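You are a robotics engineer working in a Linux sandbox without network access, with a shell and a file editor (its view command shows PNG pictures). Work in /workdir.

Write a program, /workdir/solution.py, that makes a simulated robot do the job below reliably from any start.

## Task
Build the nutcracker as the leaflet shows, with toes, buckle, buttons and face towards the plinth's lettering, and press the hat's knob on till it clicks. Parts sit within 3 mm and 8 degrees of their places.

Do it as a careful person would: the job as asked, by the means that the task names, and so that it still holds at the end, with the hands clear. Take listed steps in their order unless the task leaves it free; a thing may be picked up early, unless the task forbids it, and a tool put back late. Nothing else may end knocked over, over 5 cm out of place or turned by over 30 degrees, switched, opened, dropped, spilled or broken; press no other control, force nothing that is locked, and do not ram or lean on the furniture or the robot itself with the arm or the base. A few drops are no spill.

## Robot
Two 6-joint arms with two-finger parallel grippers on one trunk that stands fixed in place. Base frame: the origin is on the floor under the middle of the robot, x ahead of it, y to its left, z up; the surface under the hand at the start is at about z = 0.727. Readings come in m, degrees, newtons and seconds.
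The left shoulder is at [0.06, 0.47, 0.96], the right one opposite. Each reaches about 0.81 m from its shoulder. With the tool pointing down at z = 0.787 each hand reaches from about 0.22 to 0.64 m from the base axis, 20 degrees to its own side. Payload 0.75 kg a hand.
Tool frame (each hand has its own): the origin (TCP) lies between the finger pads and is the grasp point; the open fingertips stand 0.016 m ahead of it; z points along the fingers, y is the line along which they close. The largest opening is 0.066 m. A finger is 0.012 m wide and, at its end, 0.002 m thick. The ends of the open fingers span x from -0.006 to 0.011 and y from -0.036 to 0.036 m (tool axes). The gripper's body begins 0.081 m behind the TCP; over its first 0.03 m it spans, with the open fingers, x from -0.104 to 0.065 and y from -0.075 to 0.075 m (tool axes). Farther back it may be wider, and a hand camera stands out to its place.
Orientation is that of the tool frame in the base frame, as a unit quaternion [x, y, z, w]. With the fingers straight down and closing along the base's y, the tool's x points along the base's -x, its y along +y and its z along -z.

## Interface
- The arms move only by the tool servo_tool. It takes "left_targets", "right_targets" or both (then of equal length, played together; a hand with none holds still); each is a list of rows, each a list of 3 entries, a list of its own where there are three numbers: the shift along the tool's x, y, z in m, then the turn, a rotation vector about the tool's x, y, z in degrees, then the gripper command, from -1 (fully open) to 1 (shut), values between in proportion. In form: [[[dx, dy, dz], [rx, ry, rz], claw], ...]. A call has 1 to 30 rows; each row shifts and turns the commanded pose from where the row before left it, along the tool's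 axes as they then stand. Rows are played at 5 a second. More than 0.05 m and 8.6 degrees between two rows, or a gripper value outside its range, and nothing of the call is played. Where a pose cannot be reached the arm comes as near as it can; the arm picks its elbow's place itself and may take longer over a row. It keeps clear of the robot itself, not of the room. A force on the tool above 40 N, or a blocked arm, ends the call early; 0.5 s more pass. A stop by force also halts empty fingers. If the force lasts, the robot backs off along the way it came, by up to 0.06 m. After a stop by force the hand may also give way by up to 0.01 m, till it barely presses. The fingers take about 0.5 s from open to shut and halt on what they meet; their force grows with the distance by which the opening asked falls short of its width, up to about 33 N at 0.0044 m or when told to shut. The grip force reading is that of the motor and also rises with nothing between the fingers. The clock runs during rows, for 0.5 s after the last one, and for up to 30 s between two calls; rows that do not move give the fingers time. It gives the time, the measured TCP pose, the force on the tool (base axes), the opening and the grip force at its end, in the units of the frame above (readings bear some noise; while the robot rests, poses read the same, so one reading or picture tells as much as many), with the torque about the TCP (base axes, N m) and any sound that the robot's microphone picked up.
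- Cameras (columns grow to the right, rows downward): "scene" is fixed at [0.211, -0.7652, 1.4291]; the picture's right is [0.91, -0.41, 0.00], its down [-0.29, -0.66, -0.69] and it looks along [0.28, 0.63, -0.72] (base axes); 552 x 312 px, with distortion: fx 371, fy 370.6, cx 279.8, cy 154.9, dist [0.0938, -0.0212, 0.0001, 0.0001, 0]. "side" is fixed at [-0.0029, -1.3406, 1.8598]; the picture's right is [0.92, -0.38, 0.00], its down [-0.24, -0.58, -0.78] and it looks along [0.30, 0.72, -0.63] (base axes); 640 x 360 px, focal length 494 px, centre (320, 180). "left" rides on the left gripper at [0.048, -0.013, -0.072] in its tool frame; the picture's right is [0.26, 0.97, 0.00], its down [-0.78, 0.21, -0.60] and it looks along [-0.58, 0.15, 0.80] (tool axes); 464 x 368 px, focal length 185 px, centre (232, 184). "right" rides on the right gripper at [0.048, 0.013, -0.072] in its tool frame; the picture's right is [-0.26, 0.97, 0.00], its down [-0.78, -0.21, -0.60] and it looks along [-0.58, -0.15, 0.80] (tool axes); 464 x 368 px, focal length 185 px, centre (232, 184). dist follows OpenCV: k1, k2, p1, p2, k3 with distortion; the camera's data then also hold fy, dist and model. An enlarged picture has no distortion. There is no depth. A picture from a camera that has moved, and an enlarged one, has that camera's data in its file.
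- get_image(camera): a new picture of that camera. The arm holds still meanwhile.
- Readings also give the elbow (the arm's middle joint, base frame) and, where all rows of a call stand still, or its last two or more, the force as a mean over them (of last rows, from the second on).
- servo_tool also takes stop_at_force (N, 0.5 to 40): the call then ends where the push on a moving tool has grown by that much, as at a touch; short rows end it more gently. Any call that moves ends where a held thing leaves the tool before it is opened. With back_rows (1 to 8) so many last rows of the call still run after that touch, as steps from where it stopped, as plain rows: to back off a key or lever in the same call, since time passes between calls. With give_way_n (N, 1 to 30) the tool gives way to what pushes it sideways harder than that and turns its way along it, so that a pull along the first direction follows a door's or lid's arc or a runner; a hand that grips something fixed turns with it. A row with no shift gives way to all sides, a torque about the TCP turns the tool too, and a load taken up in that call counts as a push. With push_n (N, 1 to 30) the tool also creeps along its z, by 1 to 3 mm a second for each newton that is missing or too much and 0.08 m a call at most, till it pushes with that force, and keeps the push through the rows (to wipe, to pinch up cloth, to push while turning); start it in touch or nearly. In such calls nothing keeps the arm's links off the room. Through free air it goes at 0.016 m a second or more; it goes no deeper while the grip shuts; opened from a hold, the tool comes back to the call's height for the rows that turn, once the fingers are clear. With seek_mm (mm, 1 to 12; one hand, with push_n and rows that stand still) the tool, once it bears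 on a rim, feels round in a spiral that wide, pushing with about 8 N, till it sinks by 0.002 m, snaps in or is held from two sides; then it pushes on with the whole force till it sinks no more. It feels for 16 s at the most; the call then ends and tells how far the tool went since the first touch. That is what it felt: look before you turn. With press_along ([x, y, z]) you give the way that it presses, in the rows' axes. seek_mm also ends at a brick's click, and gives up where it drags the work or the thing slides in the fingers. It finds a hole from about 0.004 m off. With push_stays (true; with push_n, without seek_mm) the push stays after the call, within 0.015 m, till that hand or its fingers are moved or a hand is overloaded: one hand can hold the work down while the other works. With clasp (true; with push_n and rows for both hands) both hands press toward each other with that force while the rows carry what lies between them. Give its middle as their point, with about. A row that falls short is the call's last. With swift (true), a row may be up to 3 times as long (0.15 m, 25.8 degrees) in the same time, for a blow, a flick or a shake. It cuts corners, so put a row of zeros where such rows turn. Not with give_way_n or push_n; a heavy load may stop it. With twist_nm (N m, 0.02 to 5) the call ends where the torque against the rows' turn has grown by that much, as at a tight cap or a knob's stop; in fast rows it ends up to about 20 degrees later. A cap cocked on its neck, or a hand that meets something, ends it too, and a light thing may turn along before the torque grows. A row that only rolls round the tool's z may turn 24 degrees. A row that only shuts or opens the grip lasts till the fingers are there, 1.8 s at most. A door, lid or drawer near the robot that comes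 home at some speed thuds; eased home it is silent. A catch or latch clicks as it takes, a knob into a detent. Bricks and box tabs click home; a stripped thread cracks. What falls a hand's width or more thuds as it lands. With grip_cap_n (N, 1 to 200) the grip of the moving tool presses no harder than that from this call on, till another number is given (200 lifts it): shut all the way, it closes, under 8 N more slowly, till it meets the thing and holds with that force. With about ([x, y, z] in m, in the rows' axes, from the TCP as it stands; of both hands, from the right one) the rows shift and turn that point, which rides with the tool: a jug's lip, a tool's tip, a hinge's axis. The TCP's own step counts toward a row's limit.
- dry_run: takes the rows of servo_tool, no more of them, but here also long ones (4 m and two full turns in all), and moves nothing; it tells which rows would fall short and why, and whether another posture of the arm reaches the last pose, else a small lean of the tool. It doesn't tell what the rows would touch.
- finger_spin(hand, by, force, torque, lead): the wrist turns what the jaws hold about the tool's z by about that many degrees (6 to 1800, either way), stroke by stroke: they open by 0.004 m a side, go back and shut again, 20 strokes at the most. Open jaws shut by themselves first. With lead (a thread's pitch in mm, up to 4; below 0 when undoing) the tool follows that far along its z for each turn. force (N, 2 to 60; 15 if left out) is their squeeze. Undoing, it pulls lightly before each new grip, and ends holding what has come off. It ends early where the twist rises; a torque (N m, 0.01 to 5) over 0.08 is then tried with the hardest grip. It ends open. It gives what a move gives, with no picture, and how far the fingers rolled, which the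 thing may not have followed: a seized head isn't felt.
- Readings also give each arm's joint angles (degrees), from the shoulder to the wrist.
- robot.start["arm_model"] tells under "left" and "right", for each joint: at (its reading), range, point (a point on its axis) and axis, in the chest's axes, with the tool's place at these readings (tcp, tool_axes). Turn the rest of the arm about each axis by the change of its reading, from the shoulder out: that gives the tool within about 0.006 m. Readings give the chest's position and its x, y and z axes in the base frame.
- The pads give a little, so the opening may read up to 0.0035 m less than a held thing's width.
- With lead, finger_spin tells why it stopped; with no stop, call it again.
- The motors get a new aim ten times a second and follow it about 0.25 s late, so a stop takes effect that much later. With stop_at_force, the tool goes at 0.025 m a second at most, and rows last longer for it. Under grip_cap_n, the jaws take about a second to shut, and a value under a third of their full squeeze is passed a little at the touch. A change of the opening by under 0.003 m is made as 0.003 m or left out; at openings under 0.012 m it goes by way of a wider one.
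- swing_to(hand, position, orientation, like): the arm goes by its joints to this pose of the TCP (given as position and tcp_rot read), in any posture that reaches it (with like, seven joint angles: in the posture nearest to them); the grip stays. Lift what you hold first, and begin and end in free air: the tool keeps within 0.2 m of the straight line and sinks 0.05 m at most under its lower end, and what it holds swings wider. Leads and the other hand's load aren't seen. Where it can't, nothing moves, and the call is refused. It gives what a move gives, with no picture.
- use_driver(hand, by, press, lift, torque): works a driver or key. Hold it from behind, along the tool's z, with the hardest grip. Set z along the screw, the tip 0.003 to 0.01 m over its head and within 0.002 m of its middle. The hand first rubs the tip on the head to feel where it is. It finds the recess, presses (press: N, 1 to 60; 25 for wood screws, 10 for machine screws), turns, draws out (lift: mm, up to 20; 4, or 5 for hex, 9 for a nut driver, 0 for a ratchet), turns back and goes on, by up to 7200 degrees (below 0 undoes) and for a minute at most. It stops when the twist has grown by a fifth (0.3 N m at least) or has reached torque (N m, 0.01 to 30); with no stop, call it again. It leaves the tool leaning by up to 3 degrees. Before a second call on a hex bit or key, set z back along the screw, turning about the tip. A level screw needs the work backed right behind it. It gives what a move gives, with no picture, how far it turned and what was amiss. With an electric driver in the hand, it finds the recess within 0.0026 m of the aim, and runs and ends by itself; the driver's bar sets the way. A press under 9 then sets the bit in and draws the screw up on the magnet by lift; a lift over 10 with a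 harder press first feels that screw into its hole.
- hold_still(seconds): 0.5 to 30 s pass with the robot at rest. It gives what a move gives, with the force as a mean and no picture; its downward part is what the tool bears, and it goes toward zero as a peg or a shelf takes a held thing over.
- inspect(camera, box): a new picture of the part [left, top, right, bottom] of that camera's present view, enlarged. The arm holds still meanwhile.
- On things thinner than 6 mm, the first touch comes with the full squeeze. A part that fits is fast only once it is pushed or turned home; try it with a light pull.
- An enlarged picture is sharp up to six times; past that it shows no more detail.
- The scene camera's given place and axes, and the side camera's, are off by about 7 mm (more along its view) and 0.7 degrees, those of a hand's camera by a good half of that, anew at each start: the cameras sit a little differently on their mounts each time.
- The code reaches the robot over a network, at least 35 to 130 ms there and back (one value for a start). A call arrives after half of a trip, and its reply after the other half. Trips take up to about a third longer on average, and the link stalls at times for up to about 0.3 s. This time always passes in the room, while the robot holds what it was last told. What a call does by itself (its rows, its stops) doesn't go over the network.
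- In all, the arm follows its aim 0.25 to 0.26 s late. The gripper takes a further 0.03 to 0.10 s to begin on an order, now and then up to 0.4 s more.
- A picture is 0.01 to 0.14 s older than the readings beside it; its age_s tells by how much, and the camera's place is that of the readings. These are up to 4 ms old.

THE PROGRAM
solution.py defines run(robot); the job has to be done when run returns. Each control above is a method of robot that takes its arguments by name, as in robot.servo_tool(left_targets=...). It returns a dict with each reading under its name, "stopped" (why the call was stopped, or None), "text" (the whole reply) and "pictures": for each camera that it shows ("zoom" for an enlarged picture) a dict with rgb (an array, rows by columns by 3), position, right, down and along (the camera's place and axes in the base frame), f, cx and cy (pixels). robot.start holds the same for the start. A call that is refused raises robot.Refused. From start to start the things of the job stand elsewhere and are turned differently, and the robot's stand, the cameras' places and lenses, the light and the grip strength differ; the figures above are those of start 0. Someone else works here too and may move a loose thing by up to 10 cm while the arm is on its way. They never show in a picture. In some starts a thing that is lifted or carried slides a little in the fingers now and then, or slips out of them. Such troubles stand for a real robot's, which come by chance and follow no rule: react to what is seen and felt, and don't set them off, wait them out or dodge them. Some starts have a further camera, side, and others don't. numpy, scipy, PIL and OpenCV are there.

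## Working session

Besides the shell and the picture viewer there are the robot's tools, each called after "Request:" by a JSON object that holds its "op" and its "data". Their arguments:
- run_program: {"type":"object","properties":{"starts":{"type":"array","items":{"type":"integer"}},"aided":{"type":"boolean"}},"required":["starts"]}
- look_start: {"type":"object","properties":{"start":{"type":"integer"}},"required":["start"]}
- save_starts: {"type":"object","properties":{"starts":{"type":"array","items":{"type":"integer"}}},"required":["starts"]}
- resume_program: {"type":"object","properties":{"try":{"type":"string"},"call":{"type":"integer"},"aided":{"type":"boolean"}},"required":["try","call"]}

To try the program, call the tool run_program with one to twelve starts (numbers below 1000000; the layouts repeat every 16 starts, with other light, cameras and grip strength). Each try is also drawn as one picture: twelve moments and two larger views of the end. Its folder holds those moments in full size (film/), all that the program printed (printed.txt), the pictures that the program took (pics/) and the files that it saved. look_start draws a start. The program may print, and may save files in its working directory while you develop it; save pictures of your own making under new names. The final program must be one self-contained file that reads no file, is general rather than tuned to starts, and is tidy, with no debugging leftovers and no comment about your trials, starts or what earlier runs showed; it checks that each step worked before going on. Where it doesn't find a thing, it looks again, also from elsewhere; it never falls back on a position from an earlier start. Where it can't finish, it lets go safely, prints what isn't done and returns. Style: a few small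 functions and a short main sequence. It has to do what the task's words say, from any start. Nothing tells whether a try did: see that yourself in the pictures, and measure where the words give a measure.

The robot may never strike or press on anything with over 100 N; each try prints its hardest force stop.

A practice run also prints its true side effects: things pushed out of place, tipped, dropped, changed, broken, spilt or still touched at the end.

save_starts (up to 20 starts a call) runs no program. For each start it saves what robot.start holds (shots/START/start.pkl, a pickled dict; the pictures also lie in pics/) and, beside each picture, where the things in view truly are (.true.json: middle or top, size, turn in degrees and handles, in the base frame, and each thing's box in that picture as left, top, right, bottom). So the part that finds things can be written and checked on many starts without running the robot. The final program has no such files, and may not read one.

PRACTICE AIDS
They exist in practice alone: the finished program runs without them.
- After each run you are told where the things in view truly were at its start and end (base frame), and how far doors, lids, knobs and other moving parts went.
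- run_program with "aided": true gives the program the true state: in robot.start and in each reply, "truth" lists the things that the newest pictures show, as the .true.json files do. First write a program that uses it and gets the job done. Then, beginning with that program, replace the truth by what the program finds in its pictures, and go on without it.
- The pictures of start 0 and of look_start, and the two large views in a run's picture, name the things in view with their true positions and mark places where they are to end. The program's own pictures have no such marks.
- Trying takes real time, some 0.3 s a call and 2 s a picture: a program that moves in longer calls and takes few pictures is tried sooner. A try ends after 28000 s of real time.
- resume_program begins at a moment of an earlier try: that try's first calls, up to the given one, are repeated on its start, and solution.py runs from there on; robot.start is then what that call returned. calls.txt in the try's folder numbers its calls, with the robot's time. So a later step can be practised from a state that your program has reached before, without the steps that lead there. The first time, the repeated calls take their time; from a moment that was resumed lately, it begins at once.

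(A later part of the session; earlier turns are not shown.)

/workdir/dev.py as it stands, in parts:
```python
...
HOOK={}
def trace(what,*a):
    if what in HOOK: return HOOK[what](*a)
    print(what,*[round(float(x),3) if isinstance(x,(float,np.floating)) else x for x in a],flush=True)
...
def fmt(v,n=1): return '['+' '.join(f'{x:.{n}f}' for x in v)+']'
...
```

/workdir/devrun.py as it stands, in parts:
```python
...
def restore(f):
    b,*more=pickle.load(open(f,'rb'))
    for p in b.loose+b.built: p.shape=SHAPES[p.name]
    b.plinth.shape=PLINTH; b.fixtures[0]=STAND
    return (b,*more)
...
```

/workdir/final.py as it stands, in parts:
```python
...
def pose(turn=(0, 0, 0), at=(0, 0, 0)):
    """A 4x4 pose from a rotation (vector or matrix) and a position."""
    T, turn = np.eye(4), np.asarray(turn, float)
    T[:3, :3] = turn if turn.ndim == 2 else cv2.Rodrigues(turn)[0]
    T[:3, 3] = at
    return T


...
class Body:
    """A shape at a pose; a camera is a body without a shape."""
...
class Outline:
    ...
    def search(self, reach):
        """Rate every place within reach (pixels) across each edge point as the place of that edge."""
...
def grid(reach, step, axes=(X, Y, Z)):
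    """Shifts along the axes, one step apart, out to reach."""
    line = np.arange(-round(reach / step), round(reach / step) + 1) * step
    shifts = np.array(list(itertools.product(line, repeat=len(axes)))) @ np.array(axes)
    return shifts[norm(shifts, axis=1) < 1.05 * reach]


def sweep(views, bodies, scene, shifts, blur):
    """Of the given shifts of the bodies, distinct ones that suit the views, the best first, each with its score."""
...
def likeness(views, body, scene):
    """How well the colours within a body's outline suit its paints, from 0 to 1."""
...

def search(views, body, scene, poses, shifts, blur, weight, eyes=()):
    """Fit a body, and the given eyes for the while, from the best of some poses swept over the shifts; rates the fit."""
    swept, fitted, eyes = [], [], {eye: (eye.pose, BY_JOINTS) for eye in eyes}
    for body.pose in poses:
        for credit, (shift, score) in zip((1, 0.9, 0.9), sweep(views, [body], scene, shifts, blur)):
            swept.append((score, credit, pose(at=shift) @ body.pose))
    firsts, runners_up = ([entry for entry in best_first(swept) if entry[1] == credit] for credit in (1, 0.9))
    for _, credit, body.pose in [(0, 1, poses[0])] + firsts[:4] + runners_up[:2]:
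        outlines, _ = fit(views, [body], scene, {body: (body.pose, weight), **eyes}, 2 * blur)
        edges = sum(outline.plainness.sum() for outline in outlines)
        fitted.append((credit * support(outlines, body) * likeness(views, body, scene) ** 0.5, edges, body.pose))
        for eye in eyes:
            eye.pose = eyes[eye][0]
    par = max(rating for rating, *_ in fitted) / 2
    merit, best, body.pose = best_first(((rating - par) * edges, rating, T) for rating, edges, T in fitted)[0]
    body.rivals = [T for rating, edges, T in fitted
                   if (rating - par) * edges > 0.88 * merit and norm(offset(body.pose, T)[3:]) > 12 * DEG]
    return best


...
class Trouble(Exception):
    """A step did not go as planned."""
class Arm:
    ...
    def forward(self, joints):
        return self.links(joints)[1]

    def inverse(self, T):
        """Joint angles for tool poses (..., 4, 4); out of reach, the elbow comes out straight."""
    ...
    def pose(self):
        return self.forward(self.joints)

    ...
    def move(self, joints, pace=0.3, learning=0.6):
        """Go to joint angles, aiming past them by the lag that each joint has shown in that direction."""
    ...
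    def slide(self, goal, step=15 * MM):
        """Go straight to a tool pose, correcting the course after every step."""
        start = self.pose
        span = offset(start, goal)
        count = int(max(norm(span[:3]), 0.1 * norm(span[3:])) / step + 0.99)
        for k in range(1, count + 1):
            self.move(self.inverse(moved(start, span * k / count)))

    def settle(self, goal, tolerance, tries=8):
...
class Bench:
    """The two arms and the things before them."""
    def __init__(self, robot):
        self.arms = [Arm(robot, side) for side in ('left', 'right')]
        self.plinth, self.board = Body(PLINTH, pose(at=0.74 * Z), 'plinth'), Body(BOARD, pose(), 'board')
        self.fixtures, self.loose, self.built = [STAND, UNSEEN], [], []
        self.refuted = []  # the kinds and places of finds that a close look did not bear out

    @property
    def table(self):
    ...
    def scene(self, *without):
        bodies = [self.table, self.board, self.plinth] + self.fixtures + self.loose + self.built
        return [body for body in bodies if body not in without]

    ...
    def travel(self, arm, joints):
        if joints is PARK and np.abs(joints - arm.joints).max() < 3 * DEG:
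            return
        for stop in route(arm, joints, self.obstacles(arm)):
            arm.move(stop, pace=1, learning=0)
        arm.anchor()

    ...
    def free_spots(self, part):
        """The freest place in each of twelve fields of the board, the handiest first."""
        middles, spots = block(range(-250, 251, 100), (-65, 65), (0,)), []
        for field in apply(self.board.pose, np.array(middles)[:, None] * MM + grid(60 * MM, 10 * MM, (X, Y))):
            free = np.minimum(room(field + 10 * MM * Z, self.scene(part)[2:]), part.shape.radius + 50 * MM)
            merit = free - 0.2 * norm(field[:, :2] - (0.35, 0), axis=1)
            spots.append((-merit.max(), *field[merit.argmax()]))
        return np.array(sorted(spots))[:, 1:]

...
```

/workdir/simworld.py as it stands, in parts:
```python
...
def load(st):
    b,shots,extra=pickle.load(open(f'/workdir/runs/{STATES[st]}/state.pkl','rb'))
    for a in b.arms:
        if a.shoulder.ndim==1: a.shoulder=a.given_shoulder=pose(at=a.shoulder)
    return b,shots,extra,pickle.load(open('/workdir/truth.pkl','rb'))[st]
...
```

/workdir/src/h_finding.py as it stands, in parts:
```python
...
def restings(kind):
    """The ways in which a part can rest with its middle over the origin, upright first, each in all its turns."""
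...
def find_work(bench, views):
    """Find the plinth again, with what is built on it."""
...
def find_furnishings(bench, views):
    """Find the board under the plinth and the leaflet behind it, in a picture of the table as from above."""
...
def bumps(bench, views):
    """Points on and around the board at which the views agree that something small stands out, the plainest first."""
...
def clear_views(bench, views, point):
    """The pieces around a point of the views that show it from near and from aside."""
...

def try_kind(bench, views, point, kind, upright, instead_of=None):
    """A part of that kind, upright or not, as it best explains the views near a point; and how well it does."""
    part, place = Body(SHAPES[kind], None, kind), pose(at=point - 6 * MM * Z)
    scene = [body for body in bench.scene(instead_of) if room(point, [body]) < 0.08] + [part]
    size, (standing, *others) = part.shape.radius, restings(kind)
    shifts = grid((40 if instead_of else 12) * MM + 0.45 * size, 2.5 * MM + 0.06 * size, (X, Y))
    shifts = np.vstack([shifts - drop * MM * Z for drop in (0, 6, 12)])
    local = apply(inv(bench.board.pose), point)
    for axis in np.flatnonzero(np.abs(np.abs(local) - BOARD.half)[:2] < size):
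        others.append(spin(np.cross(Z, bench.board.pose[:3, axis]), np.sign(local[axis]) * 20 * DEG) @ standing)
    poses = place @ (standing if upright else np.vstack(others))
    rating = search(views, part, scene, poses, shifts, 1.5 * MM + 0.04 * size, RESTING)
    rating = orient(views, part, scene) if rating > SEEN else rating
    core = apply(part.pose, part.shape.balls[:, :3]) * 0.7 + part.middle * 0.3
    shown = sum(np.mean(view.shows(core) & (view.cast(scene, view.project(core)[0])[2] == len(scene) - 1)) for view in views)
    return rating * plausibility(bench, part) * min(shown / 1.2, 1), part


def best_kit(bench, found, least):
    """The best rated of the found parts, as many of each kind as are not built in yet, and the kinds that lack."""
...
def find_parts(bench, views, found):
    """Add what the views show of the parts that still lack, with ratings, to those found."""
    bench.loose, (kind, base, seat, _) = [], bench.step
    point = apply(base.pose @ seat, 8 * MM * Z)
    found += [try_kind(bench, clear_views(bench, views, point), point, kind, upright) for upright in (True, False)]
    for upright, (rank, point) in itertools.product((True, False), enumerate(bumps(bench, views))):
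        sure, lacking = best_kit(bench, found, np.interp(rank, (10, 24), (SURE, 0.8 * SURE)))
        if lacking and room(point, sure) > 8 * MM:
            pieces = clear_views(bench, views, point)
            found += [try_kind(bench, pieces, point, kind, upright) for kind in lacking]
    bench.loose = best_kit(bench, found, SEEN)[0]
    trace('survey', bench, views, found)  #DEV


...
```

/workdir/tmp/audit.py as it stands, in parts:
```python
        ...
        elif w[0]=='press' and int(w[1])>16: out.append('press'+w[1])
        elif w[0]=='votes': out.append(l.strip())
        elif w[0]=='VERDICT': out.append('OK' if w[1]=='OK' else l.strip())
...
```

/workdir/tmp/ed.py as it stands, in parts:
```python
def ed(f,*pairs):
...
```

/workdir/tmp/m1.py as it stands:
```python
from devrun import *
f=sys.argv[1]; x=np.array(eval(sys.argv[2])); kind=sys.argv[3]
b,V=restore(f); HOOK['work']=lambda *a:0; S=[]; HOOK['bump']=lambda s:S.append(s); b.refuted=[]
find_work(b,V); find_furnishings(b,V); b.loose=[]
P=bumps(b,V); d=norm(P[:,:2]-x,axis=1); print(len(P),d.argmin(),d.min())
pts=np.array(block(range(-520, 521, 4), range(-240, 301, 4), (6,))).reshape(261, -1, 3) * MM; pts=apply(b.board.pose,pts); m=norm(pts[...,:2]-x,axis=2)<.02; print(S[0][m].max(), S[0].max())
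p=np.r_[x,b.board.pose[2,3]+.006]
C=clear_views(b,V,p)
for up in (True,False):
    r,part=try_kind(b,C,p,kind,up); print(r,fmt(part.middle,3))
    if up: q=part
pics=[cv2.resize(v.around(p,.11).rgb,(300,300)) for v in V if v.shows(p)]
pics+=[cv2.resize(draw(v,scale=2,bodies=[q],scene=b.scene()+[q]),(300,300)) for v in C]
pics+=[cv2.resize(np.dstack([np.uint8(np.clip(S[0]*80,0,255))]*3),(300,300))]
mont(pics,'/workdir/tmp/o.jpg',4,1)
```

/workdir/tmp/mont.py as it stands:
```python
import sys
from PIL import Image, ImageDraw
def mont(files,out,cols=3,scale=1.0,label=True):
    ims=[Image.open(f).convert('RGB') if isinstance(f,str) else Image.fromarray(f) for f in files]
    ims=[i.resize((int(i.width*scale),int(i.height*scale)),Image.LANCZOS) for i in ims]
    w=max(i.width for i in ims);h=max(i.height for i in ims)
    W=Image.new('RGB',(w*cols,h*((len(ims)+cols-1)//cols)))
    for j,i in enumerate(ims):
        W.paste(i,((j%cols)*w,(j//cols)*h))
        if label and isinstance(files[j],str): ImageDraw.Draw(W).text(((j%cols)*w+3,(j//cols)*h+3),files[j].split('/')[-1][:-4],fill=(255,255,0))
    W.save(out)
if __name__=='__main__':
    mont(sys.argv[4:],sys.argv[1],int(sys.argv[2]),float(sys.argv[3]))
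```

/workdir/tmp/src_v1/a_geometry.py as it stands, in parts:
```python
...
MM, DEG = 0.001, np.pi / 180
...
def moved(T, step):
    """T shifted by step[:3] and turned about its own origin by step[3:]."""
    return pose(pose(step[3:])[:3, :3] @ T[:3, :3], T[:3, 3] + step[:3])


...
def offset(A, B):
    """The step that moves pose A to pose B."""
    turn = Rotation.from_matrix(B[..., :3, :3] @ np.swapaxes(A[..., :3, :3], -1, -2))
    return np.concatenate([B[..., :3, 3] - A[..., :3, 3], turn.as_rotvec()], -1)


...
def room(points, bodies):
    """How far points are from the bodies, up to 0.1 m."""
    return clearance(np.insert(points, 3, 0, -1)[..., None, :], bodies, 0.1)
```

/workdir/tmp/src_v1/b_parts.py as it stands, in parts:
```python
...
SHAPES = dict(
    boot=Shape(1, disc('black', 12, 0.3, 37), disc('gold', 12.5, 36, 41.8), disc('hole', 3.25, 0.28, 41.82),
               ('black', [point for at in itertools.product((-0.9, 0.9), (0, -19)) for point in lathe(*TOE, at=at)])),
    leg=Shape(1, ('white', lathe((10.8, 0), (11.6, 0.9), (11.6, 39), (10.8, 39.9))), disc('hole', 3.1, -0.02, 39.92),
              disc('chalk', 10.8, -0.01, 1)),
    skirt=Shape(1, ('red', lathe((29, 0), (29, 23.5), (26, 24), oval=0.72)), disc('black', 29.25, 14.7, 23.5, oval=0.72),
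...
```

View /workdir/tmp/o.jpg

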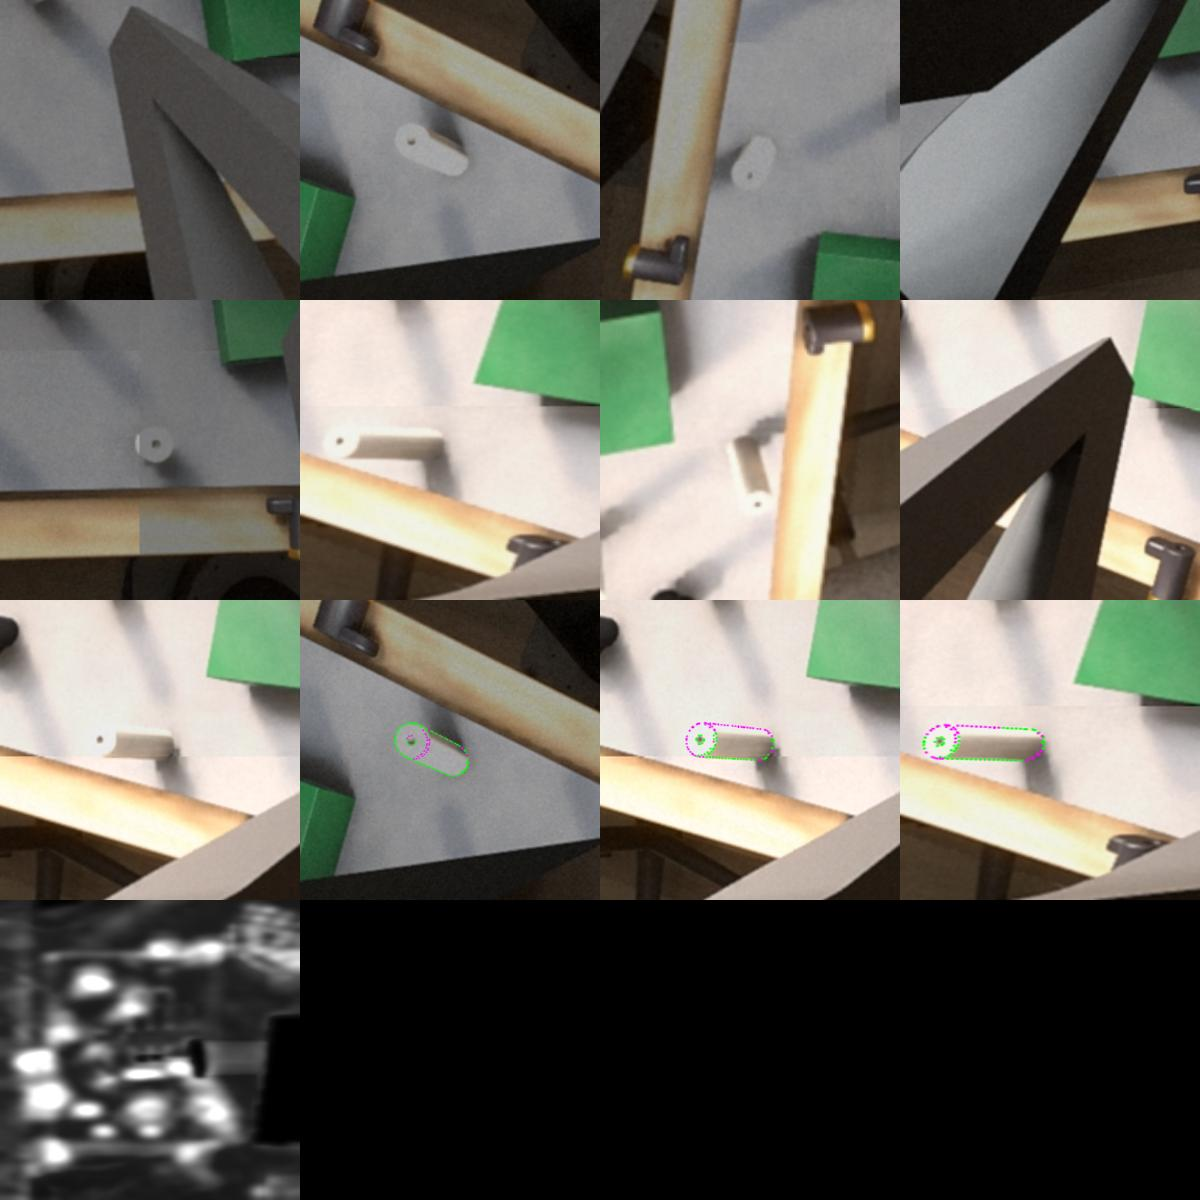

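```bash
cd /workdir && grep -n -E "^(survey|==|Trouble|obs.* examine)" runs/036_start210/log.txt | cut -c1-260 | head -40
```

```text
3:survey boot54 chest53 skirt53(t22) knob51(t87) arm49 hat45 arm43 head41 boot40(t87) drum38 leg37 leg31(t84) cpu 137
4:obs1 examine arm:0.62 [0.4 -3.6 -2.9 0.7 0.3 -0.0] alt [0.00]
5:obs2 examine hat:0.58 [-1.4 -4.9 -3.8 -0.1 -0.3 -0.0] alt [0.00]
6:obs3 examine arm:0.68 [-0.5 -1.3 -5.8 1.2 -1.7 0.1] alt [0.00]
7:obs4 examine head:0.55 [-0.5 -0.7 0.3 0.5 -0.1 -0.5] alt [0.00]
10:obs5 examine boot:0.42 [-0.4 1.4 2.2 -4.1 -2.1 0.7] alt [0.48]
13:obs6 examine drum:0.50 [-0.2 0.5 0.4 -1.0 -0.3 -0.1] alt [0.00]
16:obs7 examine leg:0.51 [-0.6 -0.8 0.3 -1.2 0.1 -0.1] alt [0.00]
19:obs8 examine leg:0.10 [-9.6 23.3 6.8 -9.6 -25.1 151.9] alt [0.00]
21:survey arm100 hat100 arm100 head100 boot100(t90) drum100 leg100 boot54 chest53 skirt53(t22) knob51(t87) cpu 171
23:survey arm100 hat100 arm100 head100 boot100(t90) drum100 leg100 boot54 chest53 skirt53(t22) knob51(t87) cpu 189
24:== 0 boot call 341 pics 147 t 664 cpu 189 wall 858
27:obs9 examine boot:0.48 [-0.5 -0.6 -0.7 -0.7 0.1 0.2] alt [0.58]
35:Trouble: the left arm was stopped: stopped in row 1 (left hand): the force on the tool passed its limit at 48 N (the readings are from after the stop); the commanded pose is now the measured one.
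37:survey arm60 arm59 boot54(t89) skirt53(t22) knob53(t89) chest52 hat52 boot48 head40 drum40 leg36 cpu 299
39:survey arm60 arm59 boot54(t89) skirt53(t22) knob53(t89) chest52 hat52 boot50 head40 drum40 leg36 cpu 357
42:obs13 examine boot:0.53 [0.0 1.0 -0.1 0.1 -0.1 0.9] alt [0.55]
45:obs14 examine head:0.54 [0.2 -0.6 0.7 0.8 0.0 -0.3] alt [0.00]
48:obs15 examine drum:0.54 [-1.2 -0.3 1.2 -0.9 -0.1 -0.3] alt [0.00]
51:obs16 examine leg:0.54 [-0.4 0.0 0.9 0.1 0.6 0.0] alt [0.00]
53:survey boot100 head100 drum100 leg100 arm60 arm59 boot54(t89) skirt53(t22) knob53(t89) chest52 hat52 leg47(t87) cpu 378
54:obs17 examine leg:0.58 [24.8 32.7 0.1 -14.6 2.7 178.8] alt [1.00]
57:== 0 boot call 649 pics 283 t 1251 cpu 380 wall 1455
58:obs18 examine boot:0.57 [-0.1 -0.7 1.3 4.8 3.4 -0.2] alt [0.51]
67:obs22 examine boot:0.68 [-0.0 -0.2 -1.5 0.6 -0.3 0.6] alt [0.64]
76:obs26 examine boot:0.65 [-0.1 -0.2 -0.7 0.5 0.3 -0.1] alt [0.47]
109:obs31 examine boot:0.49 [0.1 -0.9 -1.7 0.2 0.1 1.5] alt [0.44]
112:== 1 boot call 826 pics 311 t 1548 cpu 404 wall 1714
115:obs33 examine boot:0.51 [0.2 -0.6 0.3 -0.1 0.1 0.1] alt [0.49]
145:obs38 examine boot:0.44 [0.4 -0.4 -0.6 0.3 0.2 0.6] alt [0.46]
148:== 2 leg call 917 pics 329 t 1712 cpu 413 wall 1862
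149:obs40 examine leg:0.59 [22.7 31.2 0.0 12.0 -6.2 -179.3] alt [0.98]
174:== 3 leg call 997 pics 346 t 1855 cpu 418 wall 1987
175:obs46 examine leg:0.56 [-0.3 0.2 0.0 -0.0 0.0 0.0] alt [0.00]
206:== 4 skirt call 1074 pics 362 t 1966 cpu 422 wall 2148
209:obs52 examine skirt:0.46 [0.2 -0.1 0.2 -0.4 -0.5 -1.4] alt [0.90]
212:obs53 examine skirt:0.47 [-0.1 -0.1 0.1 0.0 0.2 0.3] alt [0.90]
215:obs54 examine skirt:0.46 [0.0 0.1 -0.0 0.0 -0.1 -0.1] alt [0.90]
233:obs59 examine skirt:0.51 [1.6 -1.0 -1.0 -0.1 0.2 -0.0] alt [0.82]
236:== 5 chest call 1156 pics 382 t 2134 cpu 447 wall 2312
```

```bash
cd /workdir && cat > tmp/m2.py <<'E'
from devrun import *
_,TR=pickle.load(open('runs/036_start210/lag.pkl','rb'))
last=None
for o,c,T in TR:
    if c<700:
        s=sorted((round(t['centre'][0],3),round(t['centre'][1],3),t['tilt']) for t in T if t['name'].endswith('leg'))
        if len(s)==2 and s!=last: print(c,s); last=s
b=restore('runs/036_start210/state341.pkl')[0]
for p in b.loose: print(p.name,fmt(p.middle,3))
print(fmt(b.plinth.pose[:3,3],3))
E
./py tmp/m2.py; sed -n 24,36p runs/036_start210/log.txt | cut -c1-200
```

```text
6 [(0.358, 0.208, 0), (0.485, 0.276, 0)]
388 [(0.38, 0.232, 90), (0.485, 0.276, 0)]
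arm [0.523 -0.258 0.762]
hat [0.305 -0.017 0.760]
arm [0.291 -0.225 0.762]
head [0.473 -0.087 0.762]
boot [0.288 0.110 0.734]
drum [0.571 0.468 0.744]
leg [0.491 0.273 0.756]
boot [0.433 0.367 0.758]
chest [0.574 -0.101 0.769]
skirt [0.643 0.449 0.751]
knob [0.362 -0.070 0.743]
[0.497 0.082 0.736]
== 0 boot call 341 pics 147 t 664 cpu 189 wall 858
other 0.478 0.099
other 0.478 0.461
obs9 examine boot:0.48 [-0.5 -0.6 -0.7 -0.7 0.1 0.2] alt [0.58]
plan boot:L90fs(5.9) rest
obs10 resting boot:0.32 [1.2 0.9 0.0 1.4 0.5 -0.2] 
obs11 resting boot:0.36 [-0.2 -0.2 0.7 0.9 -0.2 -0.0] 
  settle [0.2 -1.0 1.2]
  settle [-0.6 0.3 -0.5]
grip 0.024 0.0235 24.7
obs12 held boot:0.59 [-0.2 -0.2 0.2 0.6 0.1 -0.4] 
Trouble: the left arm was stopped: stopped in row 1 (left hand): the force on the tool passed its limit at 48 N (the readings are from after the stop); the commanded pose is now the measured one.
work 0.554 [-0.0 0.0 -0.2]
```

```bash
cd /workdir && sed -i 's/^p=np.r_\[x,b.board.pose\[2,3\]+.006\]/p=P[d.argmin()]; print(fmt(p,3)); HOOK["search"]=lambda b,f:print([(round(r,2),round(e),fmt(T[:3,3],3)) for r,e,T in f])/' tmp/m1.py && ./py tmp/m1.py runs/036_start210/survey116.pkl 0.358,0.208 leg
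```

```text
45 12 0.011795107683875374
3.3072828816848427 4.228194963903173
[0.349 0.201 0.742]
[(np.float64(0.17), 236, '[0.342 0.196 0.734]'), (np.float64(0.18), 260, '[0.340 0.215 0.735]'), (np.float64(0.2), 190, '[0.340 0.208 0.724]'), (np.float64(0.18), 196, '[0.342 0.192 0.729]')]
0.17995849191995725 [0.340 0.216 0.755]
[(np.float64(0.16), 185, '[0.332 0.204 0.749]'), (np.float64(0.18), 105, '[0.329 0.221 0.740]'), (np.float64(0.13), 211, '[0.330 0.193 0.743]'), (np.float64(0.13), 206, '[0.364 0.213 0.748]'), (np.float64(0.17), 188, '[0.368 0.213 0.748]'), (np.float64(0.18), 187, '[0.329 0.205 0.747]'), (np.float64(0.14), 137, '[0.368 0.226 0.738]')]
0.17874005322691455 [0.349 0.209 0.748]
```

```bash
cd /workdir && cat > tmp/m3.py <<'E'
from devrun import *
f=sys.argv[1]; x=np.array(eval(sys.argv[2])); kind=sys.argv[3]
b,V=restore(f); HOOK['work']=lambda *a:0; b.refuted=[]
find_work(b,V); find_furnishings(b,V); b.loose=[]
P=bumps(b,V); d=norm(P[:,:2]-x,axis=1); point=P[d.argmin()]
C=clear_views(b,V,point)
part=Body(SHAPES[kind],None,kind); scene=b.scene()+[part]; size=part.shape.radius
shifts = grid(12 * MM + 0.45 * size, 2.5 * MM + 0.06 * size, (X, Y)); shifts = np.vstack([shifts - drop * MM * Z for drop in (0, 6, 12)])
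T=part.pose=pose(at=point-6*MM*Z)@restings(kind)[0][0]
R=list(sweep(C,[part],scene,shifts,1.5*MM+.04*size))
for k,(s,sc) in enumerate(R[:25]):
    part.pose=pose(at=s)@T; print(k,fmt(part.middle,3),round(sc,3),round(likeness(C,part,scene),2))
mont([cv2.resize(v.rgb,(300,300)) for v in C],'/workdir/tmp/o.jpg',3,1)
E
./py tmp/m3.py runs/036_start210/survey116.pkl 0.358,0.208 leg; grep -n "PAINTS = " -A4 src/*.py; grep -n "leg" src/b_parts.py
```

```text
0 [0.341 0.216 0.756] 0.242 0.62
1 [0.341 0.209 0.744] 0.241 0.68
2 [0.341 0.201 0.750] 0.224 0.68
3 [0.341 0.209 0.756] 0.217 0.63
4 [0.341 0.216 0.744] 0.206 0.67
5 [0.341 0.193 0.756] 0.201 0.68
6 [0.337 0.220 0.750] 0.189 0.59
7 [0.356 0.205 0.756] 0.183 0.77
8 [0.364 0.209 0.756] 0.18 0.78
9 [0.349 0.224 0.750] 0.177 0.73
10 [0.341 0.193 0.744] 0.174 0.69
11 [0.345 0.189 0.750] 0.17 0.76
12 [0.356 0.213 0.750] 0.168 0.78
13 [0.356 0.220 0.744] 0.167 0.79
14 [0.349 0.216 0.744] 0.166 0.75
15 [0.341 0.186 0.756] 0.165 0.72
16 [0.341 0.186 0.744] 0.164 0.73
17 [0.345 0.213 0.750] 0.157 0.7
18 [0.364 0.216 0.750] 0.155 0.77
19 [0.337 0.213 0.750] 0.148 0.59
20 [0.349 0.201 0.750] 0.141 0.74
21 [0.356 0.197 0.756] 0.14 0.78
22 [0.337 0.189 0.750] 0.139 0.63
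23 [0.345 0.182 0.750] 0.137 0.79
24 [0.333 0.205 0.744] 0.136 0.53
src/a_geometry.py:72:PAINTS = dict(none=(150, 130, 110), table=(175, 140, 100), grey=(130, 131, 135), green=(50, 115, 65),
src/a_geometry.py-73-              black=(42, 42, 42), gold=(175, 135, 50), white=(225, 222, 218), chalk=(225, 222, 218),
src/a_geometry.py-74-              red=(165, 42, 42), wood=(215, 175, 125), pale=(230, 190, 145), blue=(55, 85, 155),
src/a_geometry.py-75-              skin=(205, 155, 125), hole=(70, 55, 40))
src/a_geometry.py-76-PAINT = {name: i for i, name in enumerate(PAINTS)}
48:    leg=Shape(1, ('white', lathe((10.8, 0), (11.6, 0.9), (11.6, 39), (10.8, 39.9))), disc('hole', 3.1, -0.02, 39.92),
70:WAISTS = dict(boot=[(32, 12, 12)], leg=[(28, 11.6, 11.6)], skirt=[(18, 29, 21.5), (32.5, 11.5, 11.5)],
77:         ('leg', 'plinth', (-14, 10, 72), 53), ('leg', 'plinth', (14, 10, 72), 53),
```

```bash
cd /workdir && grep -n "LAG" dev.py; cat tmp/l1.py | head -20; cat src/b_parts.py | sed -n 20,81p
```

```text
80:        t=cv2.warpAffine(np.uint8(v.rgb),np.array([[k,0,70-k*q[0]],[0,k,70-k*q[1]]]),(140,140),flags=cv2.INTER_CUBIC)[...,::-1].copy(); cv2.putText(t,f'{f:.1f} {s.sum()} {np.minimum(np.abs(d[s]),.06).mean():.3f}',(2,12),0,.45,(0,0,255)); cv2.imwrite(f'ring{NOBS[0]:03d}_{len(LAG)}.png',t)
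87:LAG=[]
89:    LAG.append((a.side,a.aim.copy(),a.joints-a.offsets,a.reading['time'],a.read('wrist_force'),a.held is not None))
"""leaflet and board vs truth in all saved surveys"""
from devrun import *
pics=[]; HOOK['work']=lambda *a:0; F=[]; HOOK['furnishings']=lambda *a:F.append(a); yaw=lambda T:np.degrees(np.arctan2(T[1,0],T[0,0]))
for d in sorted(sum((glob.glob(f'runs/{a}*') for a in sys.argv[1:]),[])):
    TR=pickle.load(open(d+'/lag.pkl','rb'))[1]; t=next((t for _,_,T in TR for t in T or [] if 'leaflet' in t['name']),None); out=[]
    for f in glob.glob(d+'/survey*.pkl') if t else []:
        b,V=restore(f); find_work(b,V); find_furnishings(b,V); T=b.fixtures[1].pose; e=apply(inv(T),t['centre'])[:2]/MM-[0,90]; dy=yaw(T)-t['yaw']
        out.append(f'{fmt(e,0)}{dy:+.0f}({F[-1][-1]*100:.0f})')
        if norm(e)>25 or abs(dy)>4: pics.append(np.uint8(F[-1][0].rgb))
    if t: print(d[-3:],fmt(apply(inv(b.board.pose),t['centre'])[:2]/MM,0),round(t['yaw']-yaw(b.board.pose)),*out,end='; ')
if pics: mont(pics,f'tmp/o{sys.argv[1]}.jpg',3,.8)
    return np.stack([21.3 * np.sin(angles * DEG), -21.3 * np.cos(angles * DEG), heights], -1)


def decal(paint, corners):
    """A patch of paint on the head, from its corners (angle, height)."""
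    rim = np.linspace(corners, np.roll(corners, 1, 0), 4, endpoint=False).reshape(-1, 2)
    return paint, wrapped(*rim.T)


def slab(paint, xs, ys, zs, spacing=1000):
    return Shape(spacing, (paint, block(xs, ys, zs)))


SIDES = (-1, 1)
BOARD = slab('grey', (-330, 330), (-150, 150), (-12, 0), 5)
LEAFLET = Shape(1000, ('white', block((-215, 215), (-5, 40), (0, 22))),
                ('white', block((-210, 210), (15, 195), (0,)) + block((-210, 210), (150, 195), (268,))))
PLINTH = Shape(2, ('green', block((-85, 85), (-59.9, 59.9), (0, 29.7))), disc('wood', 17.1, 20, 29.72, at=(55, -25)),
               *[peg(3, 29.7, 125, (14 * s, 10)) for s in SIDES])
TOE = (5.5, 0.3), (6.5, 0.5), (7.3, 1.05), (7.8, 1.85), (8, 2.8), (8, 8.5), (7.77, 9.7), (7.07, 10.75), (6, 11.45), (4.8, 11.7)
FACE = [(paint, np.array(corners) * (side, 1)) for paint, *corners in (
    ('black', (0, 17.3), (29, 16.1), (25, 19.5), (0, 20.6)), ('black', (29, 16.1), (42, 21.8), (25, 19.5)),
    ('black', (9, 35.3), (23, 36.8), (23, 38), (9, 36.4)), ('black', (38, 35.3), (23, 36.8), (23, 38), (38, 36.4)),
    ('red', (0, 9.2), (25, 9.2), (25, 15.6), (0, 15.6)), ('white', (0, 10.3), (22, 10.3), (22, 14.6), (0, 14.6)),
    ('blue', (18, 29), (29, 29), (29, 32), (18, 32))) for side in SIDES]
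SHAPES = dict(
    boot=Shape(1, disc('black', 12, 0.3, 37), disc('gold', 12.5, 36, 41.8), disc('hole', 3.25, 0.28, 41.82),
               ('black', [point for at in itertools.product((-0.9, 0.9), (0, -19)) for point in lathe(*TOE, at=at)])),
    leg=Shape(1, ('white', lathe((10.8, 0), (11.6, 0.9), (11.6, 39), (10.8, 39.9))), disc('hole', 3.1, -0.02, 39.92),
              disc('chalk', 10.8, -0.01, 1)),
    skirt=Shape(1, ('red', lathe((29, 0), (29, 23.5), (26, 24), oval=0.72)), disc('black', 29.25, 14.7, 23.5, oval=0.72),
                ('gold', block((-6, 6), (-22.4, -15), (14.3, 23.2))), ('wood', block((-9.9, 9.9), (-5.9, 5.9), (24.1, 34.5)))),
    chest=Shape(1, disc('red', 25.8, 0, 47, oval=0.77), peg(5, 54.7, 67),
                ('red', block((-52, 52), (-6.4, 6.4), (47, 54.7)) + block((-45.6, 45.6), (-12.8, 12.8), (47, 54.7))),
                *[disc('gold', 26.5, z - 0.8, z + 0.8, oval=0.77, arc=(-28, 28)) for z in (10, 23, 36)],
                *[disc('wood', 8.7, 48, 54.72, at=(39 * s, 0)) for s in SIDES],
                *[disc('none', 7.7, 46.98, 54.74, at=(39 * s, 0)) for s in SIDES]),
    arm=Shape(1, disc('white', 7.4, 0, 11.7), disc('gold', 7.4, 11.7, 16.6), disc('red', 7.4, 16.6, 62),
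              ('gold', lathe((11, 62), (11, 74), (7, 78)))),
    head=Shape(1, disc('white', 21.15, 1, 41), ('pale', lathe((20, 0), (21.1, 1), (21.1, 41), (20.1, 42))), peg(5, 42, 52),
               disc('hole', 6, -0.04, 5), disc('skin', 21.22, 8.9, 40.8, arc=(-61, 61)), disc('red', 21.29, 9.2, 15.6, arc=(-25, 25)),
               stud('skin', 0, 23.6, (3, 20), (1.8, 26.8)), *[stud('blue', 23.4 * s, 30.4, (2.15, 20), (2.15, 21.3)) for s in SIDES],
               *[decal(*patch) for patch in FACE[:4]], disc('white', 21.36, 10.3, 14.6, arc=(-22, 22))),
    hat=Shape(1, ('black', lathe((21, 0), (22, 1), (22, 38.9), (20.1, 41))), disc('black', 24, 0.9, 3.85),
              disc('gold', 22.05, 6.8, 12), disc('pale', 20.1, 30, 41.02), peg(3, 41, 49)),
    knob=Shape(0.8, ('gold', lathe((7, 0), (7.9, 1), (7.9, 13.5), (6.5, 17), (2, 23))), disc('hole', 3.4, -0.02, 5)),
    drum=Shape(1, ('gold', lathe((15.2, 0), (15.9, 3.7))), disc('blue', 15.9, 3.7, 30.7), disc('gold', 16, 30.7, 34.9),
               disc('white', 16, 34.9, 35)))

# Where each kind can be gripped, the best place first: the height on its axis, and its half widths there along x and y.
WAISTS = dict(boot=[(32, 12, 12)], leg=[(28, 11.6, 11.6)], skirt=[(18, 29, 21.5), (32.5, 11.5, 11.5)],
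              chest=[(34, 25.8, 20), (63, 5, 5)], arm=[(71, 11, 11)], head=[(28, 21, 21), (49, 5, 5)],
              hat=[(26, 22, 22)], knob=[(10, 8, 8)], drum=[(26, 16, 16)])
KEYED = ('boot', 'skirt', 'chest', 'head')

# The leaflet's steps: the part, what it goes on, its seat there, and how far it slides down to that seat.
STEPS = [('boot', 'plinth', (-14, 10, 30), 95), ('boot', 'plinth', (14, 10, 30), 95),
         ('leg', 'plinth', (-14, 10, 72), 53), ('leg', 'plinth', (14, 10, 72), 53),
         ('skirt', 'plinth', (0, 10, 112), 13), ('chest', 'skirt', (0, 0, 24.3), 10.7),
         ('arm', 'chest', (-39, 0, -7), 62), ('arm', 'chest', (39, 0, -7), 62),
         ('head', 'chest', (0, 0, 55), 12), ('hat', 'head', (0, 0, 42), 10), ('knob', 'hat', (0, 0, 41), 8),
         ('drum', 'plinth', (55, -25, 22), 8)]
```

```bash
cd /workdir && cat > tmp/m4.py <<'E'
from devrun import *
for d in sorted(glob.glob('runs/03[56]*')):
    L,_=pickle.load(open(d+'/lag.pkl','rb')); b=restore(glob.glob(d+'/state*.pkl')[0])[0]; A={a.side:a for a in b.arms}
    dz=np.array([(A[s].forward(m)-A[s].forward(aim))[2,3]/MM for s,aim,m,*_ in L]); n=len(dz); k=np.argsort(-dz)[:6]
    print(d[-3:],fmt(np.percentile(dz,[1,50,90,98])),[(round(100*i/n),round(dz[i])) for i in k])
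E
./py tmp/m4.py
```

```text
178 [-31.8 -7.6 -2.2 -0.9] [(91, 2), (3, 1), (42, 1), (3, 1), (42, 1), (0, 0)]
193 [-29.8 -7.6 -1.9 -0.7] [(30, 3), (93, 2), (28, 0), (40, 0), (93, 0), (42, 0)]
196 [-30.4 -7.8 -2.4 -0.6] [(88, 2), (90, 1), (91, 1), (7, 0), (19, 0), (90, 0)]
198 [-29.2 -8.1 -2.4 -0.9] [(92, 2), (65, 1), (23, 0), (65, 0), (65, 0), (65, 0)]
199 [-28.0 -7.3 -2.5 -0.8] [(40, 7), (40, 4), (93, 2), (40, 0), (67, 0), (27, 0)]
201 [-28.5 -7.3 -2.1 -1.0] [(93, 8), (93, 4), (0, 0), (61, 0), (61, 0), (94, -1)]
202 [-30.5 -8.9 -2.5 -0.8] [(90, 5), (54, 5), (54, 5), (54, 4), (54, 2), (90, 2)]
203 [-30.3 -7.9 -2.4 -0.7] [(93, 8), (59, 5), (58, 5), (93, 4), (58, 3), (12, 3)]
204 [-32.0 -8.1 -2.4 -1.3] [(93, 4), (93, 0), (61, 0), (93, -1), (61, -1), (61, -1)]
205 [-31.8 -8.3 -2.5 -1.6] [(17, 17), (94, 3), (19, 0), (19, 0), (0, 0), (0, -1)]
206 [-31.3 -7.2 -1.9 -0.8] [(93, 6), (42, 1), (93, 1), (35, 0), (35, 0), (35, 0)]
207 [-30.8 -8.2 -2.5 -1.0] [(98, 3), (98, 2), (93, 2), (98, 0), (30, 0), (9, 0)]
210 [-31.1 -7.5 -2.1 -0.6] [(18, 25), (18, 24), (18, 13), (92, 8), (18, 5), (92, 3)]
211 [-28.9 -7.6 -2.0 -0.6] [(58, 6), (93, 6), (58, 5), (58, 4), (58, 4), (59, 3)]
213 [-34.2 -9.3 -2.0 -1.0] [(82, 7), (82, 4), (85, 1), (86, 1), (86, 0), (67, 0)]
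216 [-33.0 -6.5 -1.3 -0.3] [(94, 5), (93, 3), (28, 1), (48, 1), (93, 1), (93, 1)]
```

```bash
cd /workdir && cat > tmp/e.py <<'E'
import sys; sys.path.insert(0,'tmp'); from ed import ed
ed('c', "def search(views, body, scene, poses, shifts, blur, weight, eyes=()):", "def search(views, body, scene, poses, shifts, blur, weight, eyes=(), spares=2):",
 "zip((1, 0.9, 0.9), sweep(", "zip([1] + [0.9] * spares, sweep(",
 "runners_up[:2]:", "runners_up[:spares]:")
ed('d', """            self.move(self.inverse(moved(start, span * k / count)))
""", """            stop = moved(start, span * k / count)
            self.move(self.inverse(stop))
            trace('lag', offset(stop, self.pose)[2])  #DEV
            if offset(stop, self.pose)[2] > 12 * MM:
                raise Trouble(f'something is in the way under the {self.side} hand')
""")
ed('f', "            arm.move(stop, pace=1, learning=0)", "            arm.move(stop, pace=0.35 if arm.held else 1, learning=0)",
 """did not bear out
""", """did not bear out
        self.suspects = []  # stand-ins where a part that was not found could be
""",
 "self.scene(part)[2:]), part.shape.radius", "self.scene(part)[2:] + self.suspects), part.shape.radius")
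ed('h', "kind, upright, instead_of=None):", "kind, upright, instead_of=None, spares=2):",
 """for drop in (0, 6, 12)])
""", """for drop in (0, 6, 12)])
    shifts = shifts[(shifts[:, 2] > -MM) | (room(point + shifts - 5 * MM * Z, [bench.board]) > -4 * MM)]
""",
 "1.5 * MM + 0.04 * size, RESTING)", "1.5 * MM + 0.04 * size, RESTING, spares=spares)",
 """    for upright, (rank, point) in itertools.product((True, False), enumerate(bumps(bench, views))):
""", """    points = bumps(bench, views)
    for upright, (rank, point) in itertools.product((True, False), enumerate(points)):
""",
 "try_kind(bench, pieces, point, kind, upright) for kind in lacking]", "try_kind(bench, pieces, point, kind, upright, spares=2 + 8 // len(lacking)) for kind in lacking]",
 """    bench.loose = best_kit(bench, found, SEEN)[0]
""", """    bench.loose, lacking = best_kit(bench, found, SEEN)
    bench.suspects = [Body(SHAPES[kind], pose(at=point)) for kind in lacking for point in points[:20]
                      if room(point, bench.loose) > 8 * MM]
""")
E
./py tmp/e.py; grep -n "def room" -A14 src/a_geometry.py; sed -n 1,30p dev.py | cut -c1-220
```

```text
175:def room(points, bodies):
176-    """How far points are from the bodies, up to 0.1 m."""
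177-    return clearance(np.insert(points, 3, 0, -1)[..., None, :], bodies, 0.1)
import pickle,sys,glob,time,os
os.environ['OPENBLAS_NUM_THREADS']='1'
sys.path.insert(0,'/workdir/tmp')
from mont import mont
import kin
for f in sorted(glob.glob('/workdir/src/[a-y]_*.py')): exec(compile(open(f).read(),f,'exec'))
def draw(view,outlines=None,scale=1,bodies=None,scene=None):
    im=cv2.resize(view.rgb,None,fx=scale,fy=scale,interpolation=cv2.INTER_CUBIC)
    if outlines is None: outlines=outlines_of([view],bodies,scene or bodies,0.0005)
    for o in outlines:
        if o.view is view:
            px=view.project(apply(o.body.pose,o.points))[0]; w=o.match(1.0)[1]
            for p,k in zip(px,w):
                cv2.circle(im,tuple((((p+.5)*scale-.5)*16).astype(int).tolist()),10,(0,255,0) if k>0.3 else (255,0,255),-1,cv2.LINE_AA,4)
    return im
def tpose(t):
    return pose(Z*t['yaw']*DEG,[*t['centre'][:2],t['foot_top_z'][0]])
from scipy.spatial import cKDTree
def psolve(outlines,priors,widths,makers,params,psig=3.0,free=None):
    """makers: {body: fn(params)->Shape}"""
    names=[k for k in params if free is None or k in free]
    cache={}
    def dshape(fn):
        if fn not in cache:
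            class Spy(dict):
                used=set()
                def __getitem__(s,k): s.used.add(k); return dict.__getitem__(s,k)
            sp=Spy(params); sp.used=set(); S=fn(sp); d={}
            for k in names:
                if k in sp.used:
```

```bash
cd /workdir && cat > tmp/e.py <<'E'
import sys; sys.path.insert(0,'tmp'); from ed import ed
ed('h', """    shifts = np.vstack([shifts - drop * MM * Z for drop in (0, 6, 12)])
    shifts = shifts[(shifts[:, 2] > -MM) | (room(point + shifts - 5 * MM * Z, [bench.board]) > -4 * MM)]
""", """    off_board = shifts[room(point + shifts - 12 * MM * Z, [bench.board]) > -5.5 * MM]
    shifts = np.vstack([shifts, off_board - 6 * MM * Z, off_board - 12 * MM * Z])
""")
E
./py tmp/e.py; sed -n 50,110p dev.py | cut -c1-200; cat tmp/ed.py
```

```text
        for o in outlines:
            if o.body in makers:
                for k,d in dshape(makers[o.body]).items(): o.points=o.points+d[o.index]*st[n0+names.index(k)]
    for k,t in zip(names,tot): params[k]+=t
    S={fn:fn(params) for fn in set(makers.values())}
    for b,fn in makers.items(): b.shape=S[fn]
    return dict(zip(names,np.sqrt(np.diag(inv(H))[n0:])))
HOOK={}
def trace(what,*a):
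    if what in HOOK: return HOOK[what](*a)
    print(what,*[round(float(x),3) if isinstance(x,(float,np.floating)) else x for x in a],flush=True)
def style(name,cost,arm,grasp,home): k,s=divmod(int(grasp[1]),102); return f'{name}:{"LR"[arm]}{"P"*k}{s//6*10 if s<96 else "END"}{"f"*(s//3%2)}{["","s","X"][s%3]}({cost:.1f})'
HOOK['plan']=lambda *a:print('plan',style(*a),'home' if a[-1] else 'rest',flush=True)
NOBS=[0]
def fmt(v,n=1): return '['+' '.join(f'{x:.{n}f}' for x in v)+']'
LAST={}
def altof(b):
    if b not in LAST: return 0
    F=LAST[b]; par=max(f[0] for f in F)/2
    return max([(r-par)*e for r,e,T in F if norm(kin.diff(T,b.pose)[3:])>12]+[0])/max((r-par)*e for r,e,T in F)
def _observe(what,views,scene,bodies,before,seen):
    NOBS[0]+=1; outlines=outlines_of(views,bodies,scene,0.0005); alt=''
    if what=='examine': alt='alt '+fmt([altof(bodies[0])],2)
    print(f'obs{NOBS[0]}',what,*[f'{b.name}:{r:.2f} {fmt(kin.diff(T,b.pose))}' for T,b,r in zip(before,bodies,seen)],alt,flush=True)
    if 'keep' in HOOK: HOOK['keep'](f'obs{NOBS[0]:03d}.pkl',what,views,bodies,before)
    mont([draw(v,outlines) for v in views],f'obs{NOBS[0]:03d}.jpg',len(views),1)
HOOK['search']=lambda b,f:LAST.update({b:f}) if len(LAST)<3000 else 0
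def _ring(f,s,d,v,px):
    if f>.3 and s.any():
        print(f'ring {f:.2f} {s.sum()} {np.minimum(np.abs(d[s]),.06).mean():.3f}'); q=px.mean((0,1)); k=90/np.ptp(px,axis=(0,1)).max()
        t=cv2.warpAffine(np.uint8(v.rgb),np.array([[k,0,70-k*q[0]],[0,k,70-k*q[1]]]),(140,140),flags=cv2.INTER_CUBIC)[...,::-1].copy(); cv2.putText(t,f'{f:.1f} {s.sum()} {np.minimum(np.abs(d[s]),.06).
HOOK['ring']=_ring
HOOK['furnishings']=HOOK['bump']=lambda *a:0
def _survey(b,views,found):
    R={p:r for r,p in found}; print('survey',*[f'{p.name}{R[p]*100:.0f}'+('' if p.pose[2,2]>.98 else f'(t{np.degrees(np.arccos(p.pose[2,2])):.0f})') for p in b.loose],f'cpu {time.process_time():.0f}',
HOOK['survey']=_survey
HOOK['observe']=_observe
LAG=[]
def _reading(a):
    LAG.append((a.side,a.aim.copy(),a.joints-a.offsets,a.reading['time'],a.read('wrist_force'),a.held is not None))
    t=a.reading.get('heard')
    if t: print('SOUND',repr(t),flush=True)
HOOK['reading']=_reading
def _step(what,a,place): print(' ',what,fmt(kin.diff(place,a.held.pose)),'F',fmt(a.read('wrist_force'),0),flush=True)
HOOK['step']=_step
FIXS=[]
HOOK['fix']=lambda a,c:FIXS.append(c)
def _cal(b,w,fixes): print('calibrated',f'{w:.1f}',len(fixes),'of',len(FIXS),'sup',fmt(np.percentile(FIXS,[0,50]),2),*[fmt(np.degrees(a.offsets))+fmt(kin.diff(a.given_shoulder,a.shoulder)) for a in b.
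HOOK['calibrated']=_cal
import copyreg
NAMED={**SHAPES,'PLINTH':PLINTH,'BOARD':BOARD,'LEAFLET':LEAFLET,'PALM':PALM,'SLEEVE':SLEEVE,'STAND':STAND.shape,'UNSEEN':UNSEEN.shape,**{f'J{i}':s for i,(_,s) in enumerate(JAWS)}}
def named(n): return NAMED[n]
copyreg.pickle(Shape,lambda s:(named,(next(k for k,v in NAMED.items() if v is s),)))
def mkview(png,f,c,eye): return View(dict(rgb=cv2.imdecode(png,1),f=f,cx=c[0]+.5,cy=c[1]+.5),eye)
copyreg.pickle(View,lambda v:(mkview,(cv2.imencode('.png',np.uint8(v.rgb))[1],v.f,v.centre,None),{'eye':v.eye}))
HOOK['settle']=lambda a,g:print('  settle',fmt(kin.diff(g,a.pose)[:3]),flush=True)
WORST=[]
HOOK['adjust']=lambda w:WORST.append(w.max())

def _vcopy(s): v=object.__new__(View); v.__dict__.update(s.__dict__); return v
View.__copy__=_vcopy; Body.rivals=[]; Bench.refuted=[]
def ed(f,*pairs):
    import glob
    f=glob.glob(f'/workdir/src/{f}_*.py')[0] if len(f)==1 else '/workdir/'+f; s=open(f).read()
    for a,b in zip(pairs[::2],pairs[1::2]):
        if isinstance(a,tuple):
            i=s.index(a[0]); j=s.index(a[1],i) if a[1] else len(s); s=s[:i]+b+s[j:]
        else:
            assert s.count(a)==1,(s.count(a),a); s=s.replace(a,b)
    open(f,'w').write(s)
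```

```bash
cd /workdir && cat >> dev.py <<'E'
Bench.suspects=[]
HOOK['lag']=lambda z:z>.006 and print(f'lag {z*1000:.0f}',flush=True)
E
sed -i "s/elif w\[0\]=='votes'/elif w[0] in ('votes','lag')/" tmp/audit.py
(N=3 ./py tmp/s2.py 036 033 > tmp/s2a.txt 2>&1 &) ; N=3 timeout 560 ./py tmp/s2.py 035 > tmp/s2b.txt 2>&1; cat tmp/s2a.txt tmp/s2b.txt
```

```text
033_start161 284 head65 | false knob26 knob24 knob18 cpu31
033_start165 106 head58 | false leg29 head17 knob15 cpu78
033_start165 1212 TILT:head54(1/180) | false knob19 knob17 knob15 cpu35
033_start165 1296 head53 | false knob21 head16 knob16 cpu49
033_start166 252 head55 drum42 | false knob16 boot15 knob14 cpu61
033_start166 829 head57 | false knob20 knob19 knob17 cpu30
033_start168 149 head63 knob42 | false arm25 knob20 chest18 cpu55
033_start168 797 head64 TILT:knob51(14/90) | false drum26 chest18 chest17 cpu30
033_start169 119 head52 | false knob10 leg10 leg8 cpu36
033_start169 448 head48 MISS:hat[0.37 -0.15]best0.00 | false leg25 knob17 knob17 cpu84
033_start173 127 head61 knob42 | false knob24 knob22 knob21 cpu51
035_start178 112 boot36 head71 | false boot22 knob18 boot17 cpu86
035_start178 232 boot37 head66 | false knob23 boot17 knob16 cpu90
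035_start178 340 boot40 head67 | false knob19 knob16 leg15 cpu64
035_start193 255 head38 drum35 | false head17 drum17 knob16 cpu111
035_start196 110 head59 | false knob10 knob10 arm9 cpu31
035_start198 120 head44 | false head15 knob15 knob12 cpu76
```

```bash
cd /workdir && N=1 timeout 560 ./py tmp/s2.py 036_start210 035_start199 035_start20 2>&1; tail -n +12 tmp/s2a.txt
```

```text
035_start199 113 boot43 head35 | false knob26 head21 head18 cpu124
035_start201 115 head62 drum36 | false knob20 knob18 knob17 cpu53
035_start202 131 head39 | false head20 drum19 leg18 cpu114
035_start203 122 head52 | false leg14 knob14 knob14 cpu42
036_start210 116 boot40 leg37 MISS:leg[0.36 0.21]best0.20 arm43 head41 drum38 | false leg24 leg24 leg22 cpu138
033_start173 968 drum41 | false drum23 knob21 knob18 cpu39
033_start173 1100 drum40 | false knob20 knob20 knob18 cpu24
033_start174 129 head47 | false knob23 knob22 knob19 cpu78
033_start175 118 head54 drum42 | false knob25 drum18 knob17 cpu60
033_start175 1368 | false drum29 knob22 knob20 cpu25
036_start204 107 head63 knob39 | false knob22 knob20 knob19 cpu54
036_start205 112 head65 knob38 | false knob24 knob23 knob21 cpu57
036_start205 210 head73 | false knob22 head18 knob17 cpu50
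036_start205 343 head66 knob41 | false knob23 knob22 knob20 cpu68
```

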